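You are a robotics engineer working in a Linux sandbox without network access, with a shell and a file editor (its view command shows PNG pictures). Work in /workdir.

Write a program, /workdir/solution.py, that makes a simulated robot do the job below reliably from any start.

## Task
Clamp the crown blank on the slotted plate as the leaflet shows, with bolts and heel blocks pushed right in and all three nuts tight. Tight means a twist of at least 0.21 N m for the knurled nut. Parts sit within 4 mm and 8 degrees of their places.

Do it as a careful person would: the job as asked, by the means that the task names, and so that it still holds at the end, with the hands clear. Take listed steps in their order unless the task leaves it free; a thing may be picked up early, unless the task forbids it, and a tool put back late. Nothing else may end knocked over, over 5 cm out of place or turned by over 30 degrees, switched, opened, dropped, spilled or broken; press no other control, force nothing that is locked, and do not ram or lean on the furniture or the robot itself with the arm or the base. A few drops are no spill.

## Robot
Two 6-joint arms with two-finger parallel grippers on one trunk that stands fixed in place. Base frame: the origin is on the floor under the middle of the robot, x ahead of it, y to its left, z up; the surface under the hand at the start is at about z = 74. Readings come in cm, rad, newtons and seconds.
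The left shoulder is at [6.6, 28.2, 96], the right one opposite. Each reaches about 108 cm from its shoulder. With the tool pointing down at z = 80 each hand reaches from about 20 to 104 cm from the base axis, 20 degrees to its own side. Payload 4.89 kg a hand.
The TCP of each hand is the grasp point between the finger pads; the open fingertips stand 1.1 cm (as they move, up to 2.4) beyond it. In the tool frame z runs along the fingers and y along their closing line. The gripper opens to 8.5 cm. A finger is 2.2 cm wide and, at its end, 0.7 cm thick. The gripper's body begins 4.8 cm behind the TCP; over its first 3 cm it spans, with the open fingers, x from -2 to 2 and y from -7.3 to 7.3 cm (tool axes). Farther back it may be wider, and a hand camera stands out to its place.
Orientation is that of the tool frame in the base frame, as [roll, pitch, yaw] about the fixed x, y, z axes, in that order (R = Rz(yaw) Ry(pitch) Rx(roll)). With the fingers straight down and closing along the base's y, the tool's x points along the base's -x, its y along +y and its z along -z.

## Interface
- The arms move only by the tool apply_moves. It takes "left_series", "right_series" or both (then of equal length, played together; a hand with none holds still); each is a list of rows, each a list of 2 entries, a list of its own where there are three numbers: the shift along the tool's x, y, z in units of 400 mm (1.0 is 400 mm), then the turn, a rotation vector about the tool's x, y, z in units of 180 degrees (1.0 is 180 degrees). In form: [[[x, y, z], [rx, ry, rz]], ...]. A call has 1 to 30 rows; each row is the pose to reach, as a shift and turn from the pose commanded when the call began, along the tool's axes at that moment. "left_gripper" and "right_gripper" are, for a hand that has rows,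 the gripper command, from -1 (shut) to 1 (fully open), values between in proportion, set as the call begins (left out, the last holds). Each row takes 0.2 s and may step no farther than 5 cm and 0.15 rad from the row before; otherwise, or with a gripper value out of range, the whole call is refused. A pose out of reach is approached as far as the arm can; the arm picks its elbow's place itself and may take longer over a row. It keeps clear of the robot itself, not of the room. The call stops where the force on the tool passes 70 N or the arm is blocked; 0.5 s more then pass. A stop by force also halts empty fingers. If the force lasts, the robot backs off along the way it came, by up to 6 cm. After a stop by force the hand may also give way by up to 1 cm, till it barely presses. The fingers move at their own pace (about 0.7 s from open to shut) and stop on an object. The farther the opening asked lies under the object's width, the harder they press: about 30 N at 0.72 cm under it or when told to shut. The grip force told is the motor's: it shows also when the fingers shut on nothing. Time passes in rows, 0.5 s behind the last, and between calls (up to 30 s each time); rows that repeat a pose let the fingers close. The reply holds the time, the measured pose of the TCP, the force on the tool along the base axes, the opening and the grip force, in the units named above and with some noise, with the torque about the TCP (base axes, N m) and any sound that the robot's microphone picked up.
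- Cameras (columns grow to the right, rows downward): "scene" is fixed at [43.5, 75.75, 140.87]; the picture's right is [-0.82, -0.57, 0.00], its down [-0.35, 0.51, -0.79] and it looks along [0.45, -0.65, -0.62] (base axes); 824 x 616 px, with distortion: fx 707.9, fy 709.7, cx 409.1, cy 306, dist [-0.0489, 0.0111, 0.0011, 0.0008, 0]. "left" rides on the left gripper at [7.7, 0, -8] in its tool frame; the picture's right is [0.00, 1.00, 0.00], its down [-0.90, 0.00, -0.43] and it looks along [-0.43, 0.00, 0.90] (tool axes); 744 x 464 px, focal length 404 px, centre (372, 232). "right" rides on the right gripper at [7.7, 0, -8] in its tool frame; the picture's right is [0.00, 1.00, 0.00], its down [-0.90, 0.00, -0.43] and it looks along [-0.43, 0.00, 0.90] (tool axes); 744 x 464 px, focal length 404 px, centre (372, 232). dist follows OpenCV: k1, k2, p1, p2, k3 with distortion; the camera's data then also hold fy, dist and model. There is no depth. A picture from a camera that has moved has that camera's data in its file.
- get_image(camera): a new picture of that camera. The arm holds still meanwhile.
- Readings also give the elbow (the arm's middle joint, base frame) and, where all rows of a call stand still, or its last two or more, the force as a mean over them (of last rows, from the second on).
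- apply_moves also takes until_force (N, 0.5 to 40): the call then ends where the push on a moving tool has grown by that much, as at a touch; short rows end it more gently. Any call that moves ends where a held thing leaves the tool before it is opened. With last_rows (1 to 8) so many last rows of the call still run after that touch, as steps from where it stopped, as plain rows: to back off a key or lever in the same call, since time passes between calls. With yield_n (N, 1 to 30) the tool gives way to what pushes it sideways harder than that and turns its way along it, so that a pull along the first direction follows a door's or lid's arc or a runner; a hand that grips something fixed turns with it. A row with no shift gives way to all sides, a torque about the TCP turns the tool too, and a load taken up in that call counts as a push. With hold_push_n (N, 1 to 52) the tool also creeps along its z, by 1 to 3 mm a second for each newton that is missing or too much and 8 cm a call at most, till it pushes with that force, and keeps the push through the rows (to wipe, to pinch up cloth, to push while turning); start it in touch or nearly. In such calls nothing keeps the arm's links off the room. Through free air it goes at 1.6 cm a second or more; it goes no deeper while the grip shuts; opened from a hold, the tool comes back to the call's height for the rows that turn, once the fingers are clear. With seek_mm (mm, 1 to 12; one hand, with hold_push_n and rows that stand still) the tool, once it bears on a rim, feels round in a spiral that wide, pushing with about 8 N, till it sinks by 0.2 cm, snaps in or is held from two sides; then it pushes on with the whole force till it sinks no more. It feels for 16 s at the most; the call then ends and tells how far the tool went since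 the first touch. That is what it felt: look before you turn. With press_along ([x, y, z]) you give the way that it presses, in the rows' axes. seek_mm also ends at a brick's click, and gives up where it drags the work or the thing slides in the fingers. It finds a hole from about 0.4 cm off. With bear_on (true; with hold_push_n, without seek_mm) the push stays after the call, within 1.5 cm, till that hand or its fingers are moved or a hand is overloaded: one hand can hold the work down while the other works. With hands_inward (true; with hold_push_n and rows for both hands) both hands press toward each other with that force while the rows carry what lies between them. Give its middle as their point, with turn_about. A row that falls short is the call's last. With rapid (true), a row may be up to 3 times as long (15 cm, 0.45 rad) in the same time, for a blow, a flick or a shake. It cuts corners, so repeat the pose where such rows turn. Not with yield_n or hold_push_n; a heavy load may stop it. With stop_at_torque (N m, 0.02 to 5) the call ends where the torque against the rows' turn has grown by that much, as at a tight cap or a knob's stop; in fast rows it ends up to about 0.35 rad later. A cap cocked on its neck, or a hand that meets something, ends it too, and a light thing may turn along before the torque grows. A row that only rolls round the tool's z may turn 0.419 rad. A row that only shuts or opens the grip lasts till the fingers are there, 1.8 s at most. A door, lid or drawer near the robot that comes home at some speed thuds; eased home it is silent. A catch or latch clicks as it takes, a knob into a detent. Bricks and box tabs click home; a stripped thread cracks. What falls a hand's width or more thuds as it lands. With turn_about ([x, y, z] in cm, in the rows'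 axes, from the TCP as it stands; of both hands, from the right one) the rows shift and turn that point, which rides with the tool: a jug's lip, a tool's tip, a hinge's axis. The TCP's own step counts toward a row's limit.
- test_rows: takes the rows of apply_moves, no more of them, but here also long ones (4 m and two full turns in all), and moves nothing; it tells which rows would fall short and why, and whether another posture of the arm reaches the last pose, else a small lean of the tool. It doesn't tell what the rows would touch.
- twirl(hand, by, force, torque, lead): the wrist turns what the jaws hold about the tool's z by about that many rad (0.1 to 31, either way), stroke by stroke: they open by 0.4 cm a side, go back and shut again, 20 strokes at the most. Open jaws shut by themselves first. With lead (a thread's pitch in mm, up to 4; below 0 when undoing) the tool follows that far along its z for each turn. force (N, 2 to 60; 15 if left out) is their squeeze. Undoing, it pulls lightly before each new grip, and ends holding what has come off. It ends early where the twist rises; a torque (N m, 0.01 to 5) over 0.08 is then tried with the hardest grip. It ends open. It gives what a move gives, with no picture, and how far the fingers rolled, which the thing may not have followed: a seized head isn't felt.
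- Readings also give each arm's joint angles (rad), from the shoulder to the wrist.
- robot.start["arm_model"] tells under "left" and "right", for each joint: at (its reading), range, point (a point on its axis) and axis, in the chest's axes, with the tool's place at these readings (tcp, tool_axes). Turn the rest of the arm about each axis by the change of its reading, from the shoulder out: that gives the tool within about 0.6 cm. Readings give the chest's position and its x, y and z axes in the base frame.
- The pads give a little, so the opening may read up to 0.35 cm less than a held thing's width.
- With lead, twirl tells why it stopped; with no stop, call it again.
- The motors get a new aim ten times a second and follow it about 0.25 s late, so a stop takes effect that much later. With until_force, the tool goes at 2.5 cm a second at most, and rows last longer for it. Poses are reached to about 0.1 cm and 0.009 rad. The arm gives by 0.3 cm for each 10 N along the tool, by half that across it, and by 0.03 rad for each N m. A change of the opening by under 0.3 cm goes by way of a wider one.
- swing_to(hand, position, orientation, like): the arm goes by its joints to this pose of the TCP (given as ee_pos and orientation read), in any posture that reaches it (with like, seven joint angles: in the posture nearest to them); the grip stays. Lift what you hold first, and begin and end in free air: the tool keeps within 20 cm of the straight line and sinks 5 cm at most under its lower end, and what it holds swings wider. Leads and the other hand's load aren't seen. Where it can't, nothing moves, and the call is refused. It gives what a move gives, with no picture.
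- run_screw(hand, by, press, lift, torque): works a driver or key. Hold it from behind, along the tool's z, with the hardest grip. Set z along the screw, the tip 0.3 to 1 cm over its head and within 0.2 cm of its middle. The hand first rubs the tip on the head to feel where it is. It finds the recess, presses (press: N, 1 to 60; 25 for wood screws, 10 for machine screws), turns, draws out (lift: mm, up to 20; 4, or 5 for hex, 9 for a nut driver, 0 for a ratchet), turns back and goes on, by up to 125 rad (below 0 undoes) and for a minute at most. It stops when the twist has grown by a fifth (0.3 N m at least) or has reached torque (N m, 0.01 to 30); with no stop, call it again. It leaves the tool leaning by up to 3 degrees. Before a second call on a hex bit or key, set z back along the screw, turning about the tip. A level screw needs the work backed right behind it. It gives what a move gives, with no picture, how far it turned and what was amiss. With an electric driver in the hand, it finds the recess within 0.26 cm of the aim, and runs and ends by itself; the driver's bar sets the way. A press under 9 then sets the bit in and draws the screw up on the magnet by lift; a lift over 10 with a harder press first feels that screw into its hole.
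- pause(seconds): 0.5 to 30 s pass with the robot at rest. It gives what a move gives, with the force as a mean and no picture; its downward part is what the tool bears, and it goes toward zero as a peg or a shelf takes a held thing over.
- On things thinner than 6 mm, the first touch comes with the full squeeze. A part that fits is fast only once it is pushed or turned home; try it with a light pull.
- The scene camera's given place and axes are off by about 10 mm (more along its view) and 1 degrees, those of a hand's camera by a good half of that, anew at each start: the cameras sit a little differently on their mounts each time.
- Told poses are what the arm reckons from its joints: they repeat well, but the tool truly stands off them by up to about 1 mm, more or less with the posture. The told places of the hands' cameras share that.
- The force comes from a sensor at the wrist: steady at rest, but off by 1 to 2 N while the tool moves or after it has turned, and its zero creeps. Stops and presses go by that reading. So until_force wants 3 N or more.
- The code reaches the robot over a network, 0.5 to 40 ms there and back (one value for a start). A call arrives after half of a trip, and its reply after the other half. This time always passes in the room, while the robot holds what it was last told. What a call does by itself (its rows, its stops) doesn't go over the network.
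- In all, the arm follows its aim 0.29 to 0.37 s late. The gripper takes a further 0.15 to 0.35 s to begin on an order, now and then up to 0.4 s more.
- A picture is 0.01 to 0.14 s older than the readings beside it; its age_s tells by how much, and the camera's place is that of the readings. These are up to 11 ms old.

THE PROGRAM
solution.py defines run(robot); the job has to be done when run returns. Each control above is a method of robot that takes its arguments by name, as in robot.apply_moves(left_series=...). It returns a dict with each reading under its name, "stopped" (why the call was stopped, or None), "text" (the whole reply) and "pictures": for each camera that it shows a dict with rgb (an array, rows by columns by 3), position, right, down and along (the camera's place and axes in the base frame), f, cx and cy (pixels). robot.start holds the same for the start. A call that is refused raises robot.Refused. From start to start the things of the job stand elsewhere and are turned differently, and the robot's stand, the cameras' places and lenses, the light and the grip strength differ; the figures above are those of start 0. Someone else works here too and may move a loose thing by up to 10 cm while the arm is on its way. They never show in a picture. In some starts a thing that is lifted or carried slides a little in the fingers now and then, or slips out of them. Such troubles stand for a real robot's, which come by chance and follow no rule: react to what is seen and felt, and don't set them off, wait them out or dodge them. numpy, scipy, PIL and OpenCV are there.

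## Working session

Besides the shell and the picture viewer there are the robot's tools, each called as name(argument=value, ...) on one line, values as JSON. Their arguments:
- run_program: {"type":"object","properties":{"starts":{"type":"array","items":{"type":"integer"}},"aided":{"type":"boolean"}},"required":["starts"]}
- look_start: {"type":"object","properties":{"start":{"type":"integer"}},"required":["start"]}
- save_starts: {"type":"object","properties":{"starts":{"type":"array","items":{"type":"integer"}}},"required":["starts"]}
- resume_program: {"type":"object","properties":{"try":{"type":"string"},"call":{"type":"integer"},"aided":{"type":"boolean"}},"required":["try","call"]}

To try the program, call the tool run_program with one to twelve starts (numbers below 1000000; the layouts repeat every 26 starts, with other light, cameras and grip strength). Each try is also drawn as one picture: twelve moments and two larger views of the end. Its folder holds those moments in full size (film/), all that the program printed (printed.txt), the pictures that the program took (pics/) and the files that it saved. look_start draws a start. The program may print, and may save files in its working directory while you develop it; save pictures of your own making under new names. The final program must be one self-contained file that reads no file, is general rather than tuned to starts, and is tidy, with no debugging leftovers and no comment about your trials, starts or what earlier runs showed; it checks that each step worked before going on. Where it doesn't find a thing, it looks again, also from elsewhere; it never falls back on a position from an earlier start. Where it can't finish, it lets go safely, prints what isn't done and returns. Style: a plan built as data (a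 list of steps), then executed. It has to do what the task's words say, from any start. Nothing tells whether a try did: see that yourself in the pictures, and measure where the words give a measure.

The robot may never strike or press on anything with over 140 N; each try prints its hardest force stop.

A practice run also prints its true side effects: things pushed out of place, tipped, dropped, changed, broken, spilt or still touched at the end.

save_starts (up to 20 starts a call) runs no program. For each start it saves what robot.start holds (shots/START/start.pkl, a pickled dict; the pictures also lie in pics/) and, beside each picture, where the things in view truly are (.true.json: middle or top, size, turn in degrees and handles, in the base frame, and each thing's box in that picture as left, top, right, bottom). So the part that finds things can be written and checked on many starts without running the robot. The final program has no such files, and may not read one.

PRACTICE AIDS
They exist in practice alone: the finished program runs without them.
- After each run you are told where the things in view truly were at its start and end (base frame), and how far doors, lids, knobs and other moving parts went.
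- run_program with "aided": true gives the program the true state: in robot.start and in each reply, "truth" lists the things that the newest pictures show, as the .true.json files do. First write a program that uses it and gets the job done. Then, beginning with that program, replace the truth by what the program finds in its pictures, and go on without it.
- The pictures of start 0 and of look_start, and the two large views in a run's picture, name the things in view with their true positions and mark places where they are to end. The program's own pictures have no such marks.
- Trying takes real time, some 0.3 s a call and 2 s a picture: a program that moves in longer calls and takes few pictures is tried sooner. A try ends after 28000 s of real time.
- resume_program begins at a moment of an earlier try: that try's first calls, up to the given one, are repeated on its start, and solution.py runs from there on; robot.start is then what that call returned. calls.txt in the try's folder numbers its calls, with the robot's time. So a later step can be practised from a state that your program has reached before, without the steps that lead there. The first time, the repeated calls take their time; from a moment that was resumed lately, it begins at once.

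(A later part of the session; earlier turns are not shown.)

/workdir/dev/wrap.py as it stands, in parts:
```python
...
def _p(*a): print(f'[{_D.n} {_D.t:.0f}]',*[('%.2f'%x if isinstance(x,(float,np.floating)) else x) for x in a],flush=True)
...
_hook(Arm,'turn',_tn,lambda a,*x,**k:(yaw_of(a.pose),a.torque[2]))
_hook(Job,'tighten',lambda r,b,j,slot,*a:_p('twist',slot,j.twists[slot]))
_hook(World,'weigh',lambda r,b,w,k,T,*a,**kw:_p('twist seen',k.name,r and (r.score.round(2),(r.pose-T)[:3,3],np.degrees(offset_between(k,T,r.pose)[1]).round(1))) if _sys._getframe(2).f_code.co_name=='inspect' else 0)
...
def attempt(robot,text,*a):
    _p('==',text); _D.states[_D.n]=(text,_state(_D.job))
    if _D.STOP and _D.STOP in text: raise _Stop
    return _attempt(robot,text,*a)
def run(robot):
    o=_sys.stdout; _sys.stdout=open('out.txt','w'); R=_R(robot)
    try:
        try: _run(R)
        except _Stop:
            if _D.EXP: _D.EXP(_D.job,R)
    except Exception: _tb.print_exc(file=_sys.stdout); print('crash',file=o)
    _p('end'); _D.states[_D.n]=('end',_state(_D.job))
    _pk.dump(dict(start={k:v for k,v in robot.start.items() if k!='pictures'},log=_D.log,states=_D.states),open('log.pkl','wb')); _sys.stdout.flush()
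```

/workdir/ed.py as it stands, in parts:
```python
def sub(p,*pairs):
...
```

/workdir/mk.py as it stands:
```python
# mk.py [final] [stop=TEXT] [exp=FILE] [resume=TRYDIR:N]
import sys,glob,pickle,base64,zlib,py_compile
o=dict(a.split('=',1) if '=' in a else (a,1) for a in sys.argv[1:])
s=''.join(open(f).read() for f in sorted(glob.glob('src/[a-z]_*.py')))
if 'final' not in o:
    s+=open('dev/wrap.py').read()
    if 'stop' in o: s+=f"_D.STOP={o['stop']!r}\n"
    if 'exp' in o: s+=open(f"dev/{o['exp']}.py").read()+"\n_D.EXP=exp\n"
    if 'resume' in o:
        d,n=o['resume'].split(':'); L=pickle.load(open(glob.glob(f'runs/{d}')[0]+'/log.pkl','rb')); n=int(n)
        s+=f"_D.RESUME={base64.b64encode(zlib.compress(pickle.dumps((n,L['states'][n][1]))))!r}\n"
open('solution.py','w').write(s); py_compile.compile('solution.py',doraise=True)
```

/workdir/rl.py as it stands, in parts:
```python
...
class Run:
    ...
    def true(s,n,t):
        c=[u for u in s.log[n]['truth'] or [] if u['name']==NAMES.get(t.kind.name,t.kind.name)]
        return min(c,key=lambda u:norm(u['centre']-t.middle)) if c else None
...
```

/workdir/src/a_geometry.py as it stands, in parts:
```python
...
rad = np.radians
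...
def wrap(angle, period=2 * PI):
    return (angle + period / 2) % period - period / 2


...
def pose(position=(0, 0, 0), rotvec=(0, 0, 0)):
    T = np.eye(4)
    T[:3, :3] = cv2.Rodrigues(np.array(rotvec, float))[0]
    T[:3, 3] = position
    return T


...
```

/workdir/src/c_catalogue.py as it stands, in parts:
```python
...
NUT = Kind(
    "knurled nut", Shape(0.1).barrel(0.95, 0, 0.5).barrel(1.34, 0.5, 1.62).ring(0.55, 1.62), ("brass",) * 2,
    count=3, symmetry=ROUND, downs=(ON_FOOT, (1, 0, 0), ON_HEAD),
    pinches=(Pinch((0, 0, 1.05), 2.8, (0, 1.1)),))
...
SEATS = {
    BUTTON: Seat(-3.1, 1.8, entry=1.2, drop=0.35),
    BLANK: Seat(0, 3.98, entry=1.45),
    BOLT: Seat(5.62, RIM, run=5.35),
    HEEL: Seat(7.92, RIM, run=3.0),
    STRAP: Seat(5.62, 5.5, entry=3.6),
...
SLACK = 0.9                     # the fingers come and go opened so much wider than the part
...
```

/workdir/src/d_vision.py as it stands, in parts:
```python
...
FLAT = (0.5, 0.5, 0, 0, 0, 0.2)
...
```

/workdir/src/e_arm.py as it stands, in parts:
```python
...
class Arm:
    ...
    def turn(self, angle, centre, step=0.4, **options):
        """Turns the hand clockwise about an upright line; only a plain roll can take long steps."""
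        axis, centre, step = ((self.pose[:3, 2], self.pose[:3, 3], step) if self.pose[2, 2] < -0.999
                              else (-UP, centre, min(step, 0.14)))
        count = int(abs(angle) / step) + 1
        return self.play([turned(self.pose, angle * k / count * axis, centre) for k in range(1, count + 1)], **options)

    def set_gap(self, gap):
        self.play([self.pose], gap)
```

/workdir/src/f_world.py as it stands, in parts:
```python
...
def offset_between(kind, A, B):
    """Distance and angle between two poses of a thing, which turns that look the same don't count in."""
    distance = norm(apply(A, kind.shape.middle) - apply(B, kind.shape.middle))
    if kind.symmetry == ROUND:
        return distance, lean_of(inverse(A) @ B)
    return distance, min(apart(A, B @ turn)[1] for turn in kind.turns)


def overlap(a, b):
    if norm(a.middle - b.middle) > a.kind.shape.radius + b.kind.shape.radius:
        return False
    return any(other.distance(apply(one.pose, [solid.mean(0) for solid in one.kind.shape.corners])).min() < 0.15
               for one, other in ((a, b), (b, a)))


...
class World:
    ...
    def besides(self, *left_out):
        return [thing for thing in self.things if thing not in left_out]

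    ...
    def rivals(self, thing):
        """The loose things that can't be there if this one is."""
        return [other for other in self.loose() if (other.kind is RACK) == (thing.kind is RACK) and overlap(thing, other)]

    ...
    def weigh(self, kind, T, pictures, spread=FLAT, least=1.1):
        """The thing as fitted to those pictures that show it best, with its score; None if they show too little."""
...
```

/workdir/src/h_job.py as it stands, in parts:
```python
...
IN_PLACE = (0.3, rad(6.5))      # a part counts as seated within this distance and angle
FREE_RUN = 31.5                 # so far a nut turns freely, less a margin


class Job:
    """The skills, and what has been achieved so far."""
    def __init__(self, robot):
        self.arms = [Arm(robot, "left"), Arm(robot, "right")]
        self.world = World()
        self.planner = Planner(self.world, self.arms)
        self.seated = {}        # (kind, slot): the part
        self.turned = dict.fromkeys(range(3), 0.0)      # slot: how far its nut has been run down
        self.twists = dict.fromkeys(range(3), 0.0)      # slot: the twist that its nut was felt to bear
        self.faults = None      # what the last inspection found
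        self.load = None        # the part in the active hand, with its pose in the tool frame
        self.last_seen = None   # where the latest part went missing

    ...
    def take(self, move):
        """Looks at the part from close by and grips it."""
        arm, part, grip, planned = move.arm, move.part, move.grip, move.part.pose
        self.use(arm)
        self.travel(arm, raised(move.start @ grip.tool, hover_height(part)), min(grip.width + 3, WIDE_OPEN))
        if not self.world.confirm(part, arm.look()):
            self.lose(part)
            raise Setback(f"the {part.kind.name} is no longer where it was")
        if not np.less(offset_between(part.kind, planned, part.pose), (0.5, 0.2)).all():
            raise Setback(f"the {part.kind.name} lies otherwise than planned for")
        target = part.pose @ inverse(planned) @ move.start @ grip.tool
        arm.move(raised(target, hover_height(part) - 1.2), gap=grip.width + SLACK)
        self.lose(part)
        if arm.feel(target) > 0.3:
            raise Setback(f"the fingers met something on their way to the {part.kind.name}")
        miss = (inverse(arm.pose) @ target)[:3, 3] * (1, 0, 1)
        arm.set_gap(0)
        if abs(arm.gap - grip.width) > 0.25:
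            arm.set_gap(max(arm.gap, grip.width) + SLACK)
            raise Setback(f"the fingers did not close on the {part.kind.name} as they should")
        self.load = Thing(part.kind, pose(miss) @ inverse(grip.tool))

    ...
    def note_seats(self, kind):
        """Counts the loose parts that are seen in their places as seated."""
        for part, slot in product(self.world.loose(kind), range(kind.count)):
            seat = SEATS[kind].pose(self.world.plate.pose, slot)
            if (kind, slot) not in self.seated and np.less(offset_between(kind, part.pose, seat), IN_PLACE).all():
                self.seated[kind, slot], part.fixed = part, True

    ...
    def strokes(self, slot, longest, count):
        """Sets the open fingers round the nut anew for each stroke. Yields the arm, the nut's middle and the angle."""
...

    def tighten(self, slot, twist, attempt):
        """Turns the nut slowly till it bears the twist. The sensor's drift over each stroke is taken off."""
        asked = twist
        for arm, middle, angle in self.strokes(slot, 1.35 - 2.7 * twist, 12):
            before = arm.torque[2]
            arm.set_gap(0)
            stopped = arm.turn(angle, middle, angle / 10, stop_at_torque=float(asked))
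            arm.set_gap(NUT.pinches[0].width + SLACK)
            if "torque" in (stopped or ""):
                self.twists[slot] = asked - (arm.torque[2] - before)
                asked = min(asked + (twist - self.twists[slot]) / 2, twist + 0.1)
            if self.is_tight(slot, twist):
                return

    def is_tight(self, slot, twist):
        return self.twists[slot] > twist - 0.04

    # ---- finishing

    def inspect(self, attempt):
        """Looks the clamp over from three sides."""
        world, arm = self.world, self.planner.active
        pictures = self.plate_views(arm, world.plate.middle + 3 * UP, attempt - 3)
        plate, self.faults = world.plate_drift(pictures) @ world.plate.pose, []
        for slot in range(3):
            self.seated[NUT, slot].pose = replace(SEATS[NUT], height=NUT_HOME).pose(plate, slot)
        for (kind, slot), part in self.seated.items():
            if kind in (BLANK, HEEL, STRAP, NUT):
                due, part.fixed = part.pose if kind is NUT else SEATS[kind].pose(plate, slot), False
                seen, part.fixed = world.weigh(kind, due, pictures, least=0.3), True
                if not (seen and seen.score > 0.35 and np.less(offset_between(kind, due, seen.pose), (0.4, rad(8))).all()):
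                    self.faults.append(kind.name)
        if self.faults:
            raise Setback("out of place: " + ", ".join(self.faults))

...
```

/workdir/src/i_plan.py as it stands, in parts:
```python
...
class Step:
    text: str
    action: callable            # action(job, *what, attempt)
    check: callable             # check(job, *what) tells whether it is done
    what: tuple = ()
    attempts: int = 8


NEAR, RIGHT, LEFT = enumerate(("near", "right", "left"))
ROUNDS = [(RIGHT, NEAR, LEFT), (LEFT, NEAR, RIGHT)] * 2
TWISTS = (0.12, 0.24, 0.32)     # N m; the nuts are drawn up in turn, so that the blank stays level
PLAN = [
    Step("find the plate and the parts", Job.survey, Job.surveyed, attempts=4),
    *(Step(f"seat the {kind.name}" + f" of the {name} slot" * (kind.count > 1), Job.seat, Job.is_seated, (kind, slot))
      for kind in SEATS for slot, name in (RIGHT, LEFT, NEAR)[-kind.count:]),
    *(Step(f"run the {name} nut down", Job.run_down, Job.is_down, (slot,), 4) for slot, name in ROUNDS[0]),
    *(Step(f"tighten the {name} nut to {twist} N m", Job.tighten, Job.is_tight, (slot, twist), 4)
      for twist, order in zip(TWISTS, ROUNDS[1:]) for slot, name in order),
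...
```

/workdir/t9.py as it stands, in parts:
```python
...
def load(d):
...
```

```bash
cd /workdir && cat ed.py && grep -h "twist seen" runs/015_*/out.txt | awk '{print $5,$6,$7}' | sort | uniq -c | tr -s ' ' | tr '\n' ';' ; echo; cat src/f_world.py
```

```text
def sub(p,*pairs):
    import glob
    p=glob.glob(f'/workdir/src/{p}_*.py')[0] if len(p)==1 else p
    s=open(p).read()
    for a,b in zip(pairs[::2],pairs[1::2]):
        if isinstance(a,tuple):
            assert s.count(a[0])==1,(s.count(a[0]),a[0]); i=s.index(a[0]); j=s.index(a[1],i+1) if a[1] else len(s); s=s[:i]+b+s[j:]
        else:
            assert s.count(a)==1,(s.count(a),a); s=s.replace(a,b)
    open(p,'w').write(s)
 1 crown blank (np.float64(0.73),; 1 crown blank (np.float64(0.74),; 3 crown blank (np.float64(0.76),; 3 crown blank (np.float64(0.77),; 1 heel block (np.float64(0.33),; 1 heel block (np.float64(0.35),; 2 heel block (np.float64(0.4),; 2 heel block (np.float64(0.45),; 1 heel block (np.float64(0.46),; 2 heel block (np.float64(0.47),; 2 heel block (np.float64(0.49),; 1 heel block (np.float64(0.51),; 1 heel block (np.float64(0.52),; 3 heel block (np.float64(0.54),; 2 heel block (np.float64(0.55),; 2 heel block (np.float64(0.56),; 2 heel block (np.float64(0.57),; 1 heel block (np.float64(0.58),; 1 heel block (np.float64(0.59),; 2 knurled nut (np.float64(0.78),; 1 knurled nut (np.float64(0.79),; 1 knurled nut (np.float64(0.8),; 4 knurled nut (np.float64(0.81),; 8 knurled nut (np.float64(0.82),; 2 knurled nut (np.float64(0.83),; 3 knurled nut (np.float64(0.84),; 1 knurled nut (np.float64(0.85),; 2 knurled nut (np.float64(0.86),; 1 strap clamp (np.float64(0.63),; 1 strap clamp (np.float64(0.65),; 1 strap clamp (np.float64(0.66),; 1 strap clamp (np.float64(0.67),; 6 strap clamp (np.float64(0.68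),; 2 strap clamp (np.float64(0.69),; 4 strap clamp (np.float64(0.71),; 1 strap clamp (np.float64(0.72),; 4 strap clamp (np.float64(0.73),; 1 strap clamp (np.float64(0.74),; 1 strap clamp (np.float64(0.75),; 1 strap clamp (np.float64(0.76),;
# ------------------------------------------------------- what is on the table

PLAUSIBLE, CERTAIN = 0.42, 0.55     # scores of a find


def sweep(pictures, marks, centre, span):
    """The pose near centre (x, y, z, yaw) at which the marks (points, colour) show best, and how well."""
    for step in (np.array([2, 2, 1, 0.1]), np.array([0.4, 0.4, 1, 0.02])):
        grid = centre + np.array(list(product(*map(np.arange, -span, span + 1e-6, step))))
        cos, sin = np.cos(grid[:, 3:]), np.sin(grid[:, 3:])
        merit, count = np.zeros(len(grid)), np.zeros(len(grid))
        for (x, y, z), colour in ((points.T, colour) for points, colour in marks):
            points = grid[:, None, :3] + np.stack([cos * x - sin * y, sin * x + cos * y, 0 * cos + z], -1)
            for picture in pictures:
                at = picture.index(picture.project(points))
                merit += (picture.layer(colour)[at] * picture.open[at]).sum(1, dtype=float)
                count += picture.open[at].sum(1)
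        best = (merit / (count + 80)).argmax()
        centre, span = grid[best], np.minimum(span, step)
    return pose(centre[:3], centre[3] * UP), merit[best] / (count[best] + 4)


def hit(picture, pixel, height):
    """Where the sight line of a pixel passes this height."""
    ray = picture.rays(pixel)[0]
    return picture.eye + ray * (height - picture.eye[2]) / min(ray[2], -0.05)


def offset_between(kind, A, B):
    """Distance and angle between two poses of a thing, which turns that look the same don't count in."""
    distance = norm(apply(A, kind.shape.middle) - apply(B, kind.shape.middle))
    if kind.symmetry == ROUND:
        return distance, lean_of(inverse(A) @ B)
    return distance, min(apart(A, B @ turn)[1] for turn in kind.turns)


def overlap(a, b):
    if norm(a.middle - b.middle) > a.kind.shape.radius + b.kind.shape.radius:
        return False
    return any(other.distance(apply(one.pose, [solid.mean(0) for solid in one.kind.shape.corners])).min() < 0.15
               for one, other in ((a, b), (b, a)))


def best_find(finds):
    return max(filter(None, finds), key=lambda thing: thing.score, default=None)


def spot_plate(pictures, near, span):
    """Where the plate's green rim shows, or None."""
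    marks = [(at_height(circle(radius, 24), z), colour) for radius, z, colour in
             ((8.8, PLATE_TOP, "pale"), (10.3, RIM, "green"), (11.7, RIM, "green"), (13.2, RIM, "wood"))]
    T, merit = sweep(pictures, marks, np.r_[near, 0], np.array([*span, 0, 0]))
    return T[:3, 3] if merit > 0.58 else None


def turn_to_slots(picture, centre):
    """The plate's pose, with its first slot toward the robot."""
    def support(turn):
        _, _, offsets, weights = picture.edges(PLATE.shape, T @ about_z(turn), 3)
        return np.mean(weights * np.exp(-(offsets / 2) ** 2))
    T = fit(PLATE.shape, pose(centre), [picture], (1, 1, 1, 0, 0, 0), (10, 7, 5, 3))
    return T @ about_z(max(np.arange(SLOTS[1], SLOTS[2], 0.02), key=support))


def calibrate(arm, pictures, centre):
    """Fits the camera's mount to the edges of the plate and of the fingers. Gives the plate's pose, or None."""
    centres = {picture: spot_plate([picture], centre, (4, 4)) for picture in pictures}
    pictures = [picture for picture in pictures if centres[picture] is not None]
    if len(pictures) < 3:
        return None
    plate = turn_to_slots(pictures[0], centres[pictures[0]])
    sightings = [inverse(picture.camera) @ fit(PLATE.shape, pose(centres[picture], rotvec_of(plate)), [picture],
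                                               (1, 1, 1, 0.01, 0.01, 0.02), (10, 7, 5, 3, 2)) for picture in pictures]
    spread, moved = np.array([1, 1, 1, 0.02, 0.02, 0.02, 2, 2, 2, 0, 0, 0.2]), np.zeros(12)
    for reach in (60, 10, 6, 4, 2, 2):
        rows, offsets, weights = [], [], []
        for picture, sighting in zip(pictures, sightings):
            seen = picture.camera @ sighting
            points, slopes, offset, weight = picture.edges(PLATE.shape, seen, 2)
            offset += (slopes * (points - apply(plate @ inverse(seen), points))).sum(1)
            found = [(points, slopes, offset, weight, 1)] + [(*picture.finger_edges(reach), 0)] * (reach < 10)
            for points, slopes, offset, weight, on_plate in found:
                rows.append(np.c_[-motion_rows(points, slopes, picture.eye, picture.camera[:3, :3]),
                                  on_plate * motion_rows(points, slopes, plate[:3, 3], np.eye(3))])
                offsets.append(offset)
                weights.append(weight)
        rows, offsets, weights = map(np.concatenate, (rows, offsets, weights))
        step = robust_step(rows, offsets, weights, reach, spread, moved)
        arm.mount = arm.mount @ pose(step[:3], step[3:6])
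        plate = shifted(turned(plate, step[9:], plate[:3, 3]), step[6:9])
        moved += step
    return plate if np.median(abs(offsets[weights > 0])) < 0.7 else None


class World:
    """The things found so far."""

    def __init__(self):
        self.table = 74.0
        self.things = []
        self.spots = None       # points of the table that are well away from its edges
        self.plate = None

    def loose(self, kind=None):
        return [thing for thing in self.things if not thing.fixed and kind in (None, thing.kind)]

    def besides(self, *left_out):
        return [thing for thing in self.things if thing not in left_out]

    def fixtures(self):
        return [thing for thing in self.things if thing.fixed or thing.kind is RACK]

    def rivals(self, thing):
        """The loose things that can't be there if this one is."""
        return [other for other in self.loose() if (other.kind is RACK) == (thing.kind is RACK) and overlap(thing, other)]

    def clearance(self, balls, things, enough=2.0):
        """The room between each set of balls (..., count, 4) and the table or the things, up to enough."""
        points, radii = balls[..., :3].reshape(-1, 3), balls[..., 3].ravel()
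        room = np.minimum(points[:, 2] - self.table - radii, enough)
        for thing in things:
            near = np.flatnonzero(points[:, 2] - radii < thing.hull[:, 2].max() + enough)
            near = near[norm(points[near] - thing.middle) - radii[near] < thing.kind.shape.radius + enough]
            if len(near):
                room[near] = np.minimum(room[near], thing.distance(points[near]) - radii[near])
        return room.reshape(balls.shape[:-1]).min(-1)

    def map_table(self, pictures):
        grid = np.dstack(np.meshgrid(np.arange(44.0, 104, 1.5), np.arange(-48.0, 49, 1.5), self.table))
        votes = 0
        for picture in pictures:
            at = picture.index(picture.project(grid))
            votes += (picture.layer("wood")[at] - 0.4) * picture.open[at]
        wood = cv2.morphologyEx((votes > 0).astype(np.uint8), cv2.MORPH_OPEN, np.ones((3, 3)))
        self.spots = grid[cv2.erode(cv2.dilate(wood, np.ones((9, 9))), np.ones((15, 15)), borderValue=0) > 0]

    def find_leaflet(self, pictures):
        along = np.linspace(-20, 20, 24)
        board = [(x, y, 0.65 + 1.73 * x) for x, y in [*product((0.2, 0.8), along), *product((0.8, 2, 3, 4), (-20.6, -19.5, 19.5, 20.6))]]
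        around = [(x, y, 0.65 + 1.73 * x) for x, y in product((0, 0.8, 2, 3), (-22.5, -21.4, 21.4, 22.5))]
        around += product((-0.6, -1.5), along, [0])
        T, merit = sweep(pictures, [(np.array(board), "pale"), (np.array(around), "wood")],
                         np.array([105, 0, self.table, 0]), np.array([20, 40, 0, 0.6]))
        if merit > 0.7:
            self.things.append(Thing(LEAFLET, T, fixed=True))
        return merit > 0.7

    def unexplained(self, picture, on_fixtures):
        """The pixels over the table that show nothing known."""
        count, labels, stats, _ = cv2.connectedComponentsWithStats((picture.layer("wood") > 0.5).astype(np.uint8))
        wood = np.isin(labels, [k for k in range(1, count) if stats[k, 4] > 4000])
        free = np.zeros(wood.shape, np.uint8)
        if wood.any():
            cv2.fillConvexPoly(free, cv2.convexHull(np.argwhere(wood)[:, ::-1].astype(np.int32)), 1)
        coloured = (free > 0) & picture.open
        grey = coloured.copy()
        for thing in self.things:
            if thing.score > CERTAIN:
                outside = ~picture.mask(thing.kind.shape, thing.pose, 4 if thing.fixed else 2)
                carrier = thing.kind in (PLATE, RACK, BLANK)
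                coloured &= outside | carrier
                grey &= outside | (carrier and on_fixtures)
        return {"brass": coloured, "blue": coloured, "dark": grey, "pale": grey}

    def patches(self, picture, kind, free):
        """Middles and half sizes (px) of the patches of the kind's colour; large ones come in tiles."""
        mask = ((picture.layer(kind.colours[-1]) > 0.5) & free).astype(np.uint8)
        mask = cv2.morphologyEx(cv2.morphologyEx(mask, cv2.MORPH_OPEN, np.ones((3, 3))), cv2.MORPH_CLOSE, np.ones((7, 7)))
        for stats in cv2.connectedComponentsWithStats(mask)[2][1:]:
            corner, size = stats[:2], stats[2:4]
            spot = hit(picture, corner + size / 2, self.table)
            scale = picture.scale(spot)
            tiles = np.ceil(size / (scale * (2.5 * kind.shape.radius + 1)))
            for tile in product(*map(np.arange, tiles)):
                low, high = (corner + (np.add(tile, k) * size / tiles).astype(int) for k in (0, 1))
                area = mask[low[1]:high[1], low[0]:high[0]].sum() / scale ** 2
                if area > 0.1 * kind.shape.radius ** 2 and norm(spot[:2]) < 125:
                    yield (low + high) / 2, (high - low) * (0.25 if tiles.max() == 1 else 0.5) + 0.4 * scale

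    def supports(self, picture, pixel, kind):
        """The heights of what a thing seen at this pixel could be lying on."""
        heights = [self.table]
        for thing in self.things:
            if kind is not RACK and thing.kind in (PLATE, RACK, BLANK):
                for solid in thing.kind.shape.corners:
                    top = solid[:, 2].max() + thing.pose[2, 3]
                    spot = hit(picture, pixel, top + min(kind.shape.middle[2], 1.5))
                    under, over = thing.distance(at_height([spot[:2]], top - 0.3, top + 0.6))
                    if np.ptp(solid[:, 0]) > 4 and under < 0.5 and over > -0.5:
                        heights.append(top)
        return heights

    def guesses(self, picture, kind, pixel, half):
        """The few distinct poses that suit a patch best."""
        found = []
        for height in self.supports(picture, pixel, kind):
            step = max(2, 0.22 * picture.scale(hit(picture, pixel, height)))
            shifts = np.array(list(product(*(np.arange(-h, h, step) for h in half))))
            for rest in kind.rests:
                middle = apply(rest, kind.shape.middle)
                shift, merit = picture.best_shift(kind, shifted(rest, hit(picture, pixel, height + middle[2]) - middle), shifts)
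                found.append((merit, shifted(rest, hit(picture, pixel + shift, height + middle[2]) - middle)))
        chosen = []
        for merit, T in sorted(found, key=lambda guess: -guess[0])[:20]:
            if merit > 0.8 and not any(np.less(offset_between(kind, T, other), (0.7, 0.2)).all() for other in chosen):
                chosen.append(T)
        return chosen[:8]

    def weigh(self, kind, T, pictures, spread=FLAT, least=1.1):
        """The thing as fitted to those pictures that show it best, with its score; None if they show too little."""
        thing = Thing(kind, T)
        others = self.besides(*self.rivals(thing))
        shares = {picture: picture.sees(thing.hull).mean() for picture in pictures}
        views = sorted((picture for picture in pictures if shares[picture] > 0.4),
                       key=lambda picture: -shares[picture] * picture.scale(thing.middle))[:5]
        if not views:
            return None
        thing.pose = fit(kind.shape, T, views, spread, (4, 3, 2) if spread is FLAT else (8, 6, 4, 3, 2, 2), others)
        scores, shares = np.transpose([
            view.likeness(kind, fit(kind.shape, thing.pose, [view], (0.07, 0.07, 0.02, 0, 0, 0), (2,), others), others)
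            for view in views])
        thing.score = scores @ shares / (shares.sum() + 0.1) - 0.04 * (lean_of(thing.pose) > 0.3)
        return thing if shares.sum() > least else None

    def confirm(self, thing, picture):
        """Finds the thing in a close picture, within about a cm of where it should be, and notes its pose."""
        pixel, height = picture.project(thing.middle), thing.middle[2]
        shifts = np.array(list(product(np.linspace(-0.8, 0.8, 15), repeat=2))) * picture.scale(thing.middle)
        shift, _ = picture.best_shift(thing.kind, thing.pose, shifts)
        starts = thing.pose, shifted(thing.pose, hit(picture, pixel + shift, height) - thing.middle)
        seen = best_find(self.weigh(thing.kind, T, [picture], least=0.25) for T in starts)
        if seen is None or seen.score < PLAUSIBLE:
            return False
        thing.pose = seen.pose
        return True

    def plate_drift(self, pictures, load=()):
        """The small move from where the plate is on the map to where these pictures show it."""
        others = self.besides(self.plate) + list(load)
        seen = fit(PLATE.shape, self.plate.pose, pictures, (0.1, 0.1, 0.01, 0, 0, 0.002), (4, 3, 2), others)
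        return seen @ inverse(self.plate.pose)

    def admit(self, thing):
        """Takes a find in, unless something better is known there."""
        if thing and thing.score > PLAUSIBLE:
            rivals = self.rivals(thing)
            if all(thing.score > rival.score for rival in rivals):
                self.things = self.besides(*rivals) + [thing]

    def lacking(self, kind, score=PLAUSIBLE):
        return kind.count - sum(thing.kind is kind and thing.score > score for thing in self.things)

    def search(self, kind, picture, free, pictures):
        for pixel, half in self.patches(picture, kind, free[kind.colours[-1]]):
            poses = [fit(kind.shape, T, [picture]) for T in self.guesses(picture, kind, pixel, half)]
            poses = [T for T in poses if not any(overlap(Thing(kind, T), other) for other in self.fixtures() if other.kind is not kind)]
            scores = [picture.likeness(kind, T)[0] for T in poses]
            best = best_find(self.weigh(kind, T, pictures) for T, score in zip(poses, scores)
                             if score > max(0.25, 0.75 * max(scores)))
            if best and best.score < CERTAIN and kind is not RACK:
                leaning = self.weigh(kind, best.pose, pictures, FREE)
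                if leaning and leaning.score > max(best.score + 0.1, CERTAIN):
                    best = leaning
            self.admit(best)

    def search_rack(self, pictures):
        for rack, (kind, places) in product(self.loose(RACK), ((WASHER, at_height(PEGS, 1.8)), (BUTTON, at_height(CUPS, 1.1)))):
            for place in places:
                self.admit(self.weigh(kind, rack.pose @ pose(place), pictures))

    def search_seats(self, kind, slots, pictures):
        """Seeks a missing part in these seats and on its way into them."""
        seat = SEATS[kind]
        for slot in slots:
            if self.lacking(kind) > 0:
                places = product(np.arange(0, seat.run + 0.1, 0.5), [0], np.arange(0, seat.entry - 0.3, 0.8) if seat.entry else [0])
                turns = np.arange(-1.2, 1.3, 0.3) if kind is STRAP else [0]
                self.admit(best_find(self.weigh(kind, seat.pose(self.plate.pose, slot) @ pose(place, turn * UP), pictures)
                                     for place, turn in product(places, turns)))

    def take_stock(self, pictures, on_fixtures=False):
        """Checks the loose things that the pictures should show, and seeks those that are lacking."""
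        for thing in self.loose():
            seen = self.weigh(thing.kind, thing.pose, pictures) or thing
            thing.pose, thing.score = seen.pose, seen.score
        self.things = [thing for thing in self.things if thing.score > PLAUSIBLE]
        self.search_rack(pictures)
        for picture, kind in product(pictures, MOVABLE):
            if self.lacking(kind, CERTAIN) > 0:
                self.search(kind, picture, self.unexplained(picture, on_fixtures), pictures)
                if kind is RACK:
                    self.search_rack(pictures)
        for kind in MOVABLE:
            spare = sorted(self.loose(kind), key=lambda thing: thing.score)[:max(0, -self.lacking(kind))]
            self.things = self.besides(*spare)
```

```bash
cd /workdir && cat > /tmp/e.py <<'E'
import sys; sys.path.insert(0,'/workdir')
from ed import sub
sub('f','def weigh(self, kind, T, pictures, spread=FLAT, least=1.1):','def weigh(self, kind, T, pictures, spread=FLAT, least=1.1, known=None):',
 'others = self.besides(*self.rivals(thing))','others = self.besides(known, *self.rivals(thing))')
sub('h','FREE_RUN = 31.5                 # so far a nut turns freely, less a margin\n',
 'FREE_RUN = 31.5                 # so far a nut turns freely, less a margin\nTIGHT = 0.21                    # N m\n',
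 '        self.twists = dict.fromkeys(range(3), 0.0)      # slot: the twist that its nut was felt to bear\n',
 '        self.twists = {}        # (slot, twist asked for): the twist that the nut was felt to bear\n',
 ('    def tighten(self','    # ---- finishing'),
'''    def tighten(self, slot, twist, attempt):
        """Turns the nut slowly till it bears the twist, or as much of it as the fingers can pass on.

        Strokes that go on without a stop mean that the pads slip; the aim then falls till it tells what the nut bears.
        The sensor's drift over each stroke is taken off.
        """
        extra, misses = 0, 0
        for arm, middle, angle in self.strokes(slot, 1.35 - 2.7 * twist, 12):
            aim, before = min(twist, max(twist - 0.035 * (misses - 3), TIGHT + 0.01)), arm.torque[2]
            arm.set_gap(0)
            stopped = arm.turn(angle, middle, angle / 10, stop_at_torque=float(aim + extra))
            arm.set_gap(NUT.pinches[0].width + SLACK)
            if "torque" in (stopped or ""):
                felt = self.twists[slot, twist] = aim + extra - (arm.torque[2] - before)
                if felt > aim - 0.03 and self.is_tight(slot, twist):
                    return
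                extra = min(extra + (aim - felt) / 2, 0.1)
            else:
                extra, misses = extra / 2, misses + 1

    def is_tight(self, slot, twist):
        return self.twists.get((slot, twist), 0) > min(twist - 0.03, TIGHT)

''',
 ('                due, part.fixed = part.pose','        if self.faults:'),
'''                due = part.pose if kind is NUT else SEATS[kind].pose(plate, slot)
                seen = world.weigh(kind, due, pictures, least=0.3, known=part)
                if not (seen and seen.score > 0.22 and within(kind, due, seen.pose, (0.4, rad(8)))):
                    self.faults.append(kind.name)
''',
 'if not np.less(offset_between(part.kind, planned, part.pose), (0.5, 0.2)).all():','if not within(part.kind, planned, part.pose, (0.5, 0.2)):',
 'np.less(offset_between(kind, part.pose, seat), IN_PLACE).all()','within(kind, part.pose, seat, IN_PLACE)')
sub('f','def overlap(a, b):','def within(kind, A, B, limits):\n    return np.less(offset_between(kind, A, B), limits).all()\n\n\ndef overlap(a, b):',
 'np.less(offset_between(kind, T, other), (0.7, 0.2)).all()','within(kind, T, other, (0.7, 0.2))')
sub('i','    attempts: int = 8\n','    attempts: int = 8\n    needed: bool = True         # the later steps can\'t be made without it\n',
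 '(0.12, 0.24, 0.32)','(0.12, 0.22, 0.32)',
 'Job.tighten, Job.is_tight, (slot, twist), 4)','Job.tighten, Job.is_tight, (slot, twist), 2, False)',
 ('def run(robot):',None),
'''def undone(job):
    return [step for step in PLAN if not step.check(job, *step.what)]


def run(robot):
    job, made = Job(robot), dict.fromkeys(PLAN, 0)
    while due := [step for step in undone(job) if step.needed or made[step] < step.attempts]:
        step = due[0]
        if made[step] == step.attempts:
            attempt(robot, "take the hands clear", job.withdraw, 0)
            break
        if not attempt(robot, step.text, step.action, job, *step.what, made[step]):
            any(attempt(robot, "let go", job.let_go, k) for k in range(3))
        made[step] += 1
    if left := undone(job):
        print("Not done:", "; ".join(step.text for step in left))
    else:
        print("The crown blank is clamped and all three nuts are tight.")
''')
sub('dev/wrap.py',"_p('twist',slot,j.twists[slot])","_p('twist',slot,j.twists[slot,a[0]])")
E
python3 /tmp/e.py && python3 mk.py && python3 - <<'E'
import json,glob
for s in range(26):
    f=glob.glob(f'/workdir/shots/{s}/pics/*scene*.true.json')+glob.glob(f'/workdir/shots/{s}/*scene*.true.json')
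    d=json.load(open(f[0])); d=d if isinstance(d,list) else d.get('things',d)
    print(s,[(t['centre']) for t in d if 'plate' in t['name']],end=' ')
E
```

```text
0 [] 1 [] 2 [] 3 [] 4 [] 5 [] 6 [] 7 [] 8 [] 9 [] 10 [] 11 [] 12 [] 13 [] 14 [] 15 [] 16 [] 17 [] 18 [] 19 [] 20 [] 21 [] 22 [] 23 [] 24 [] 25 [] # notes (dev)
```

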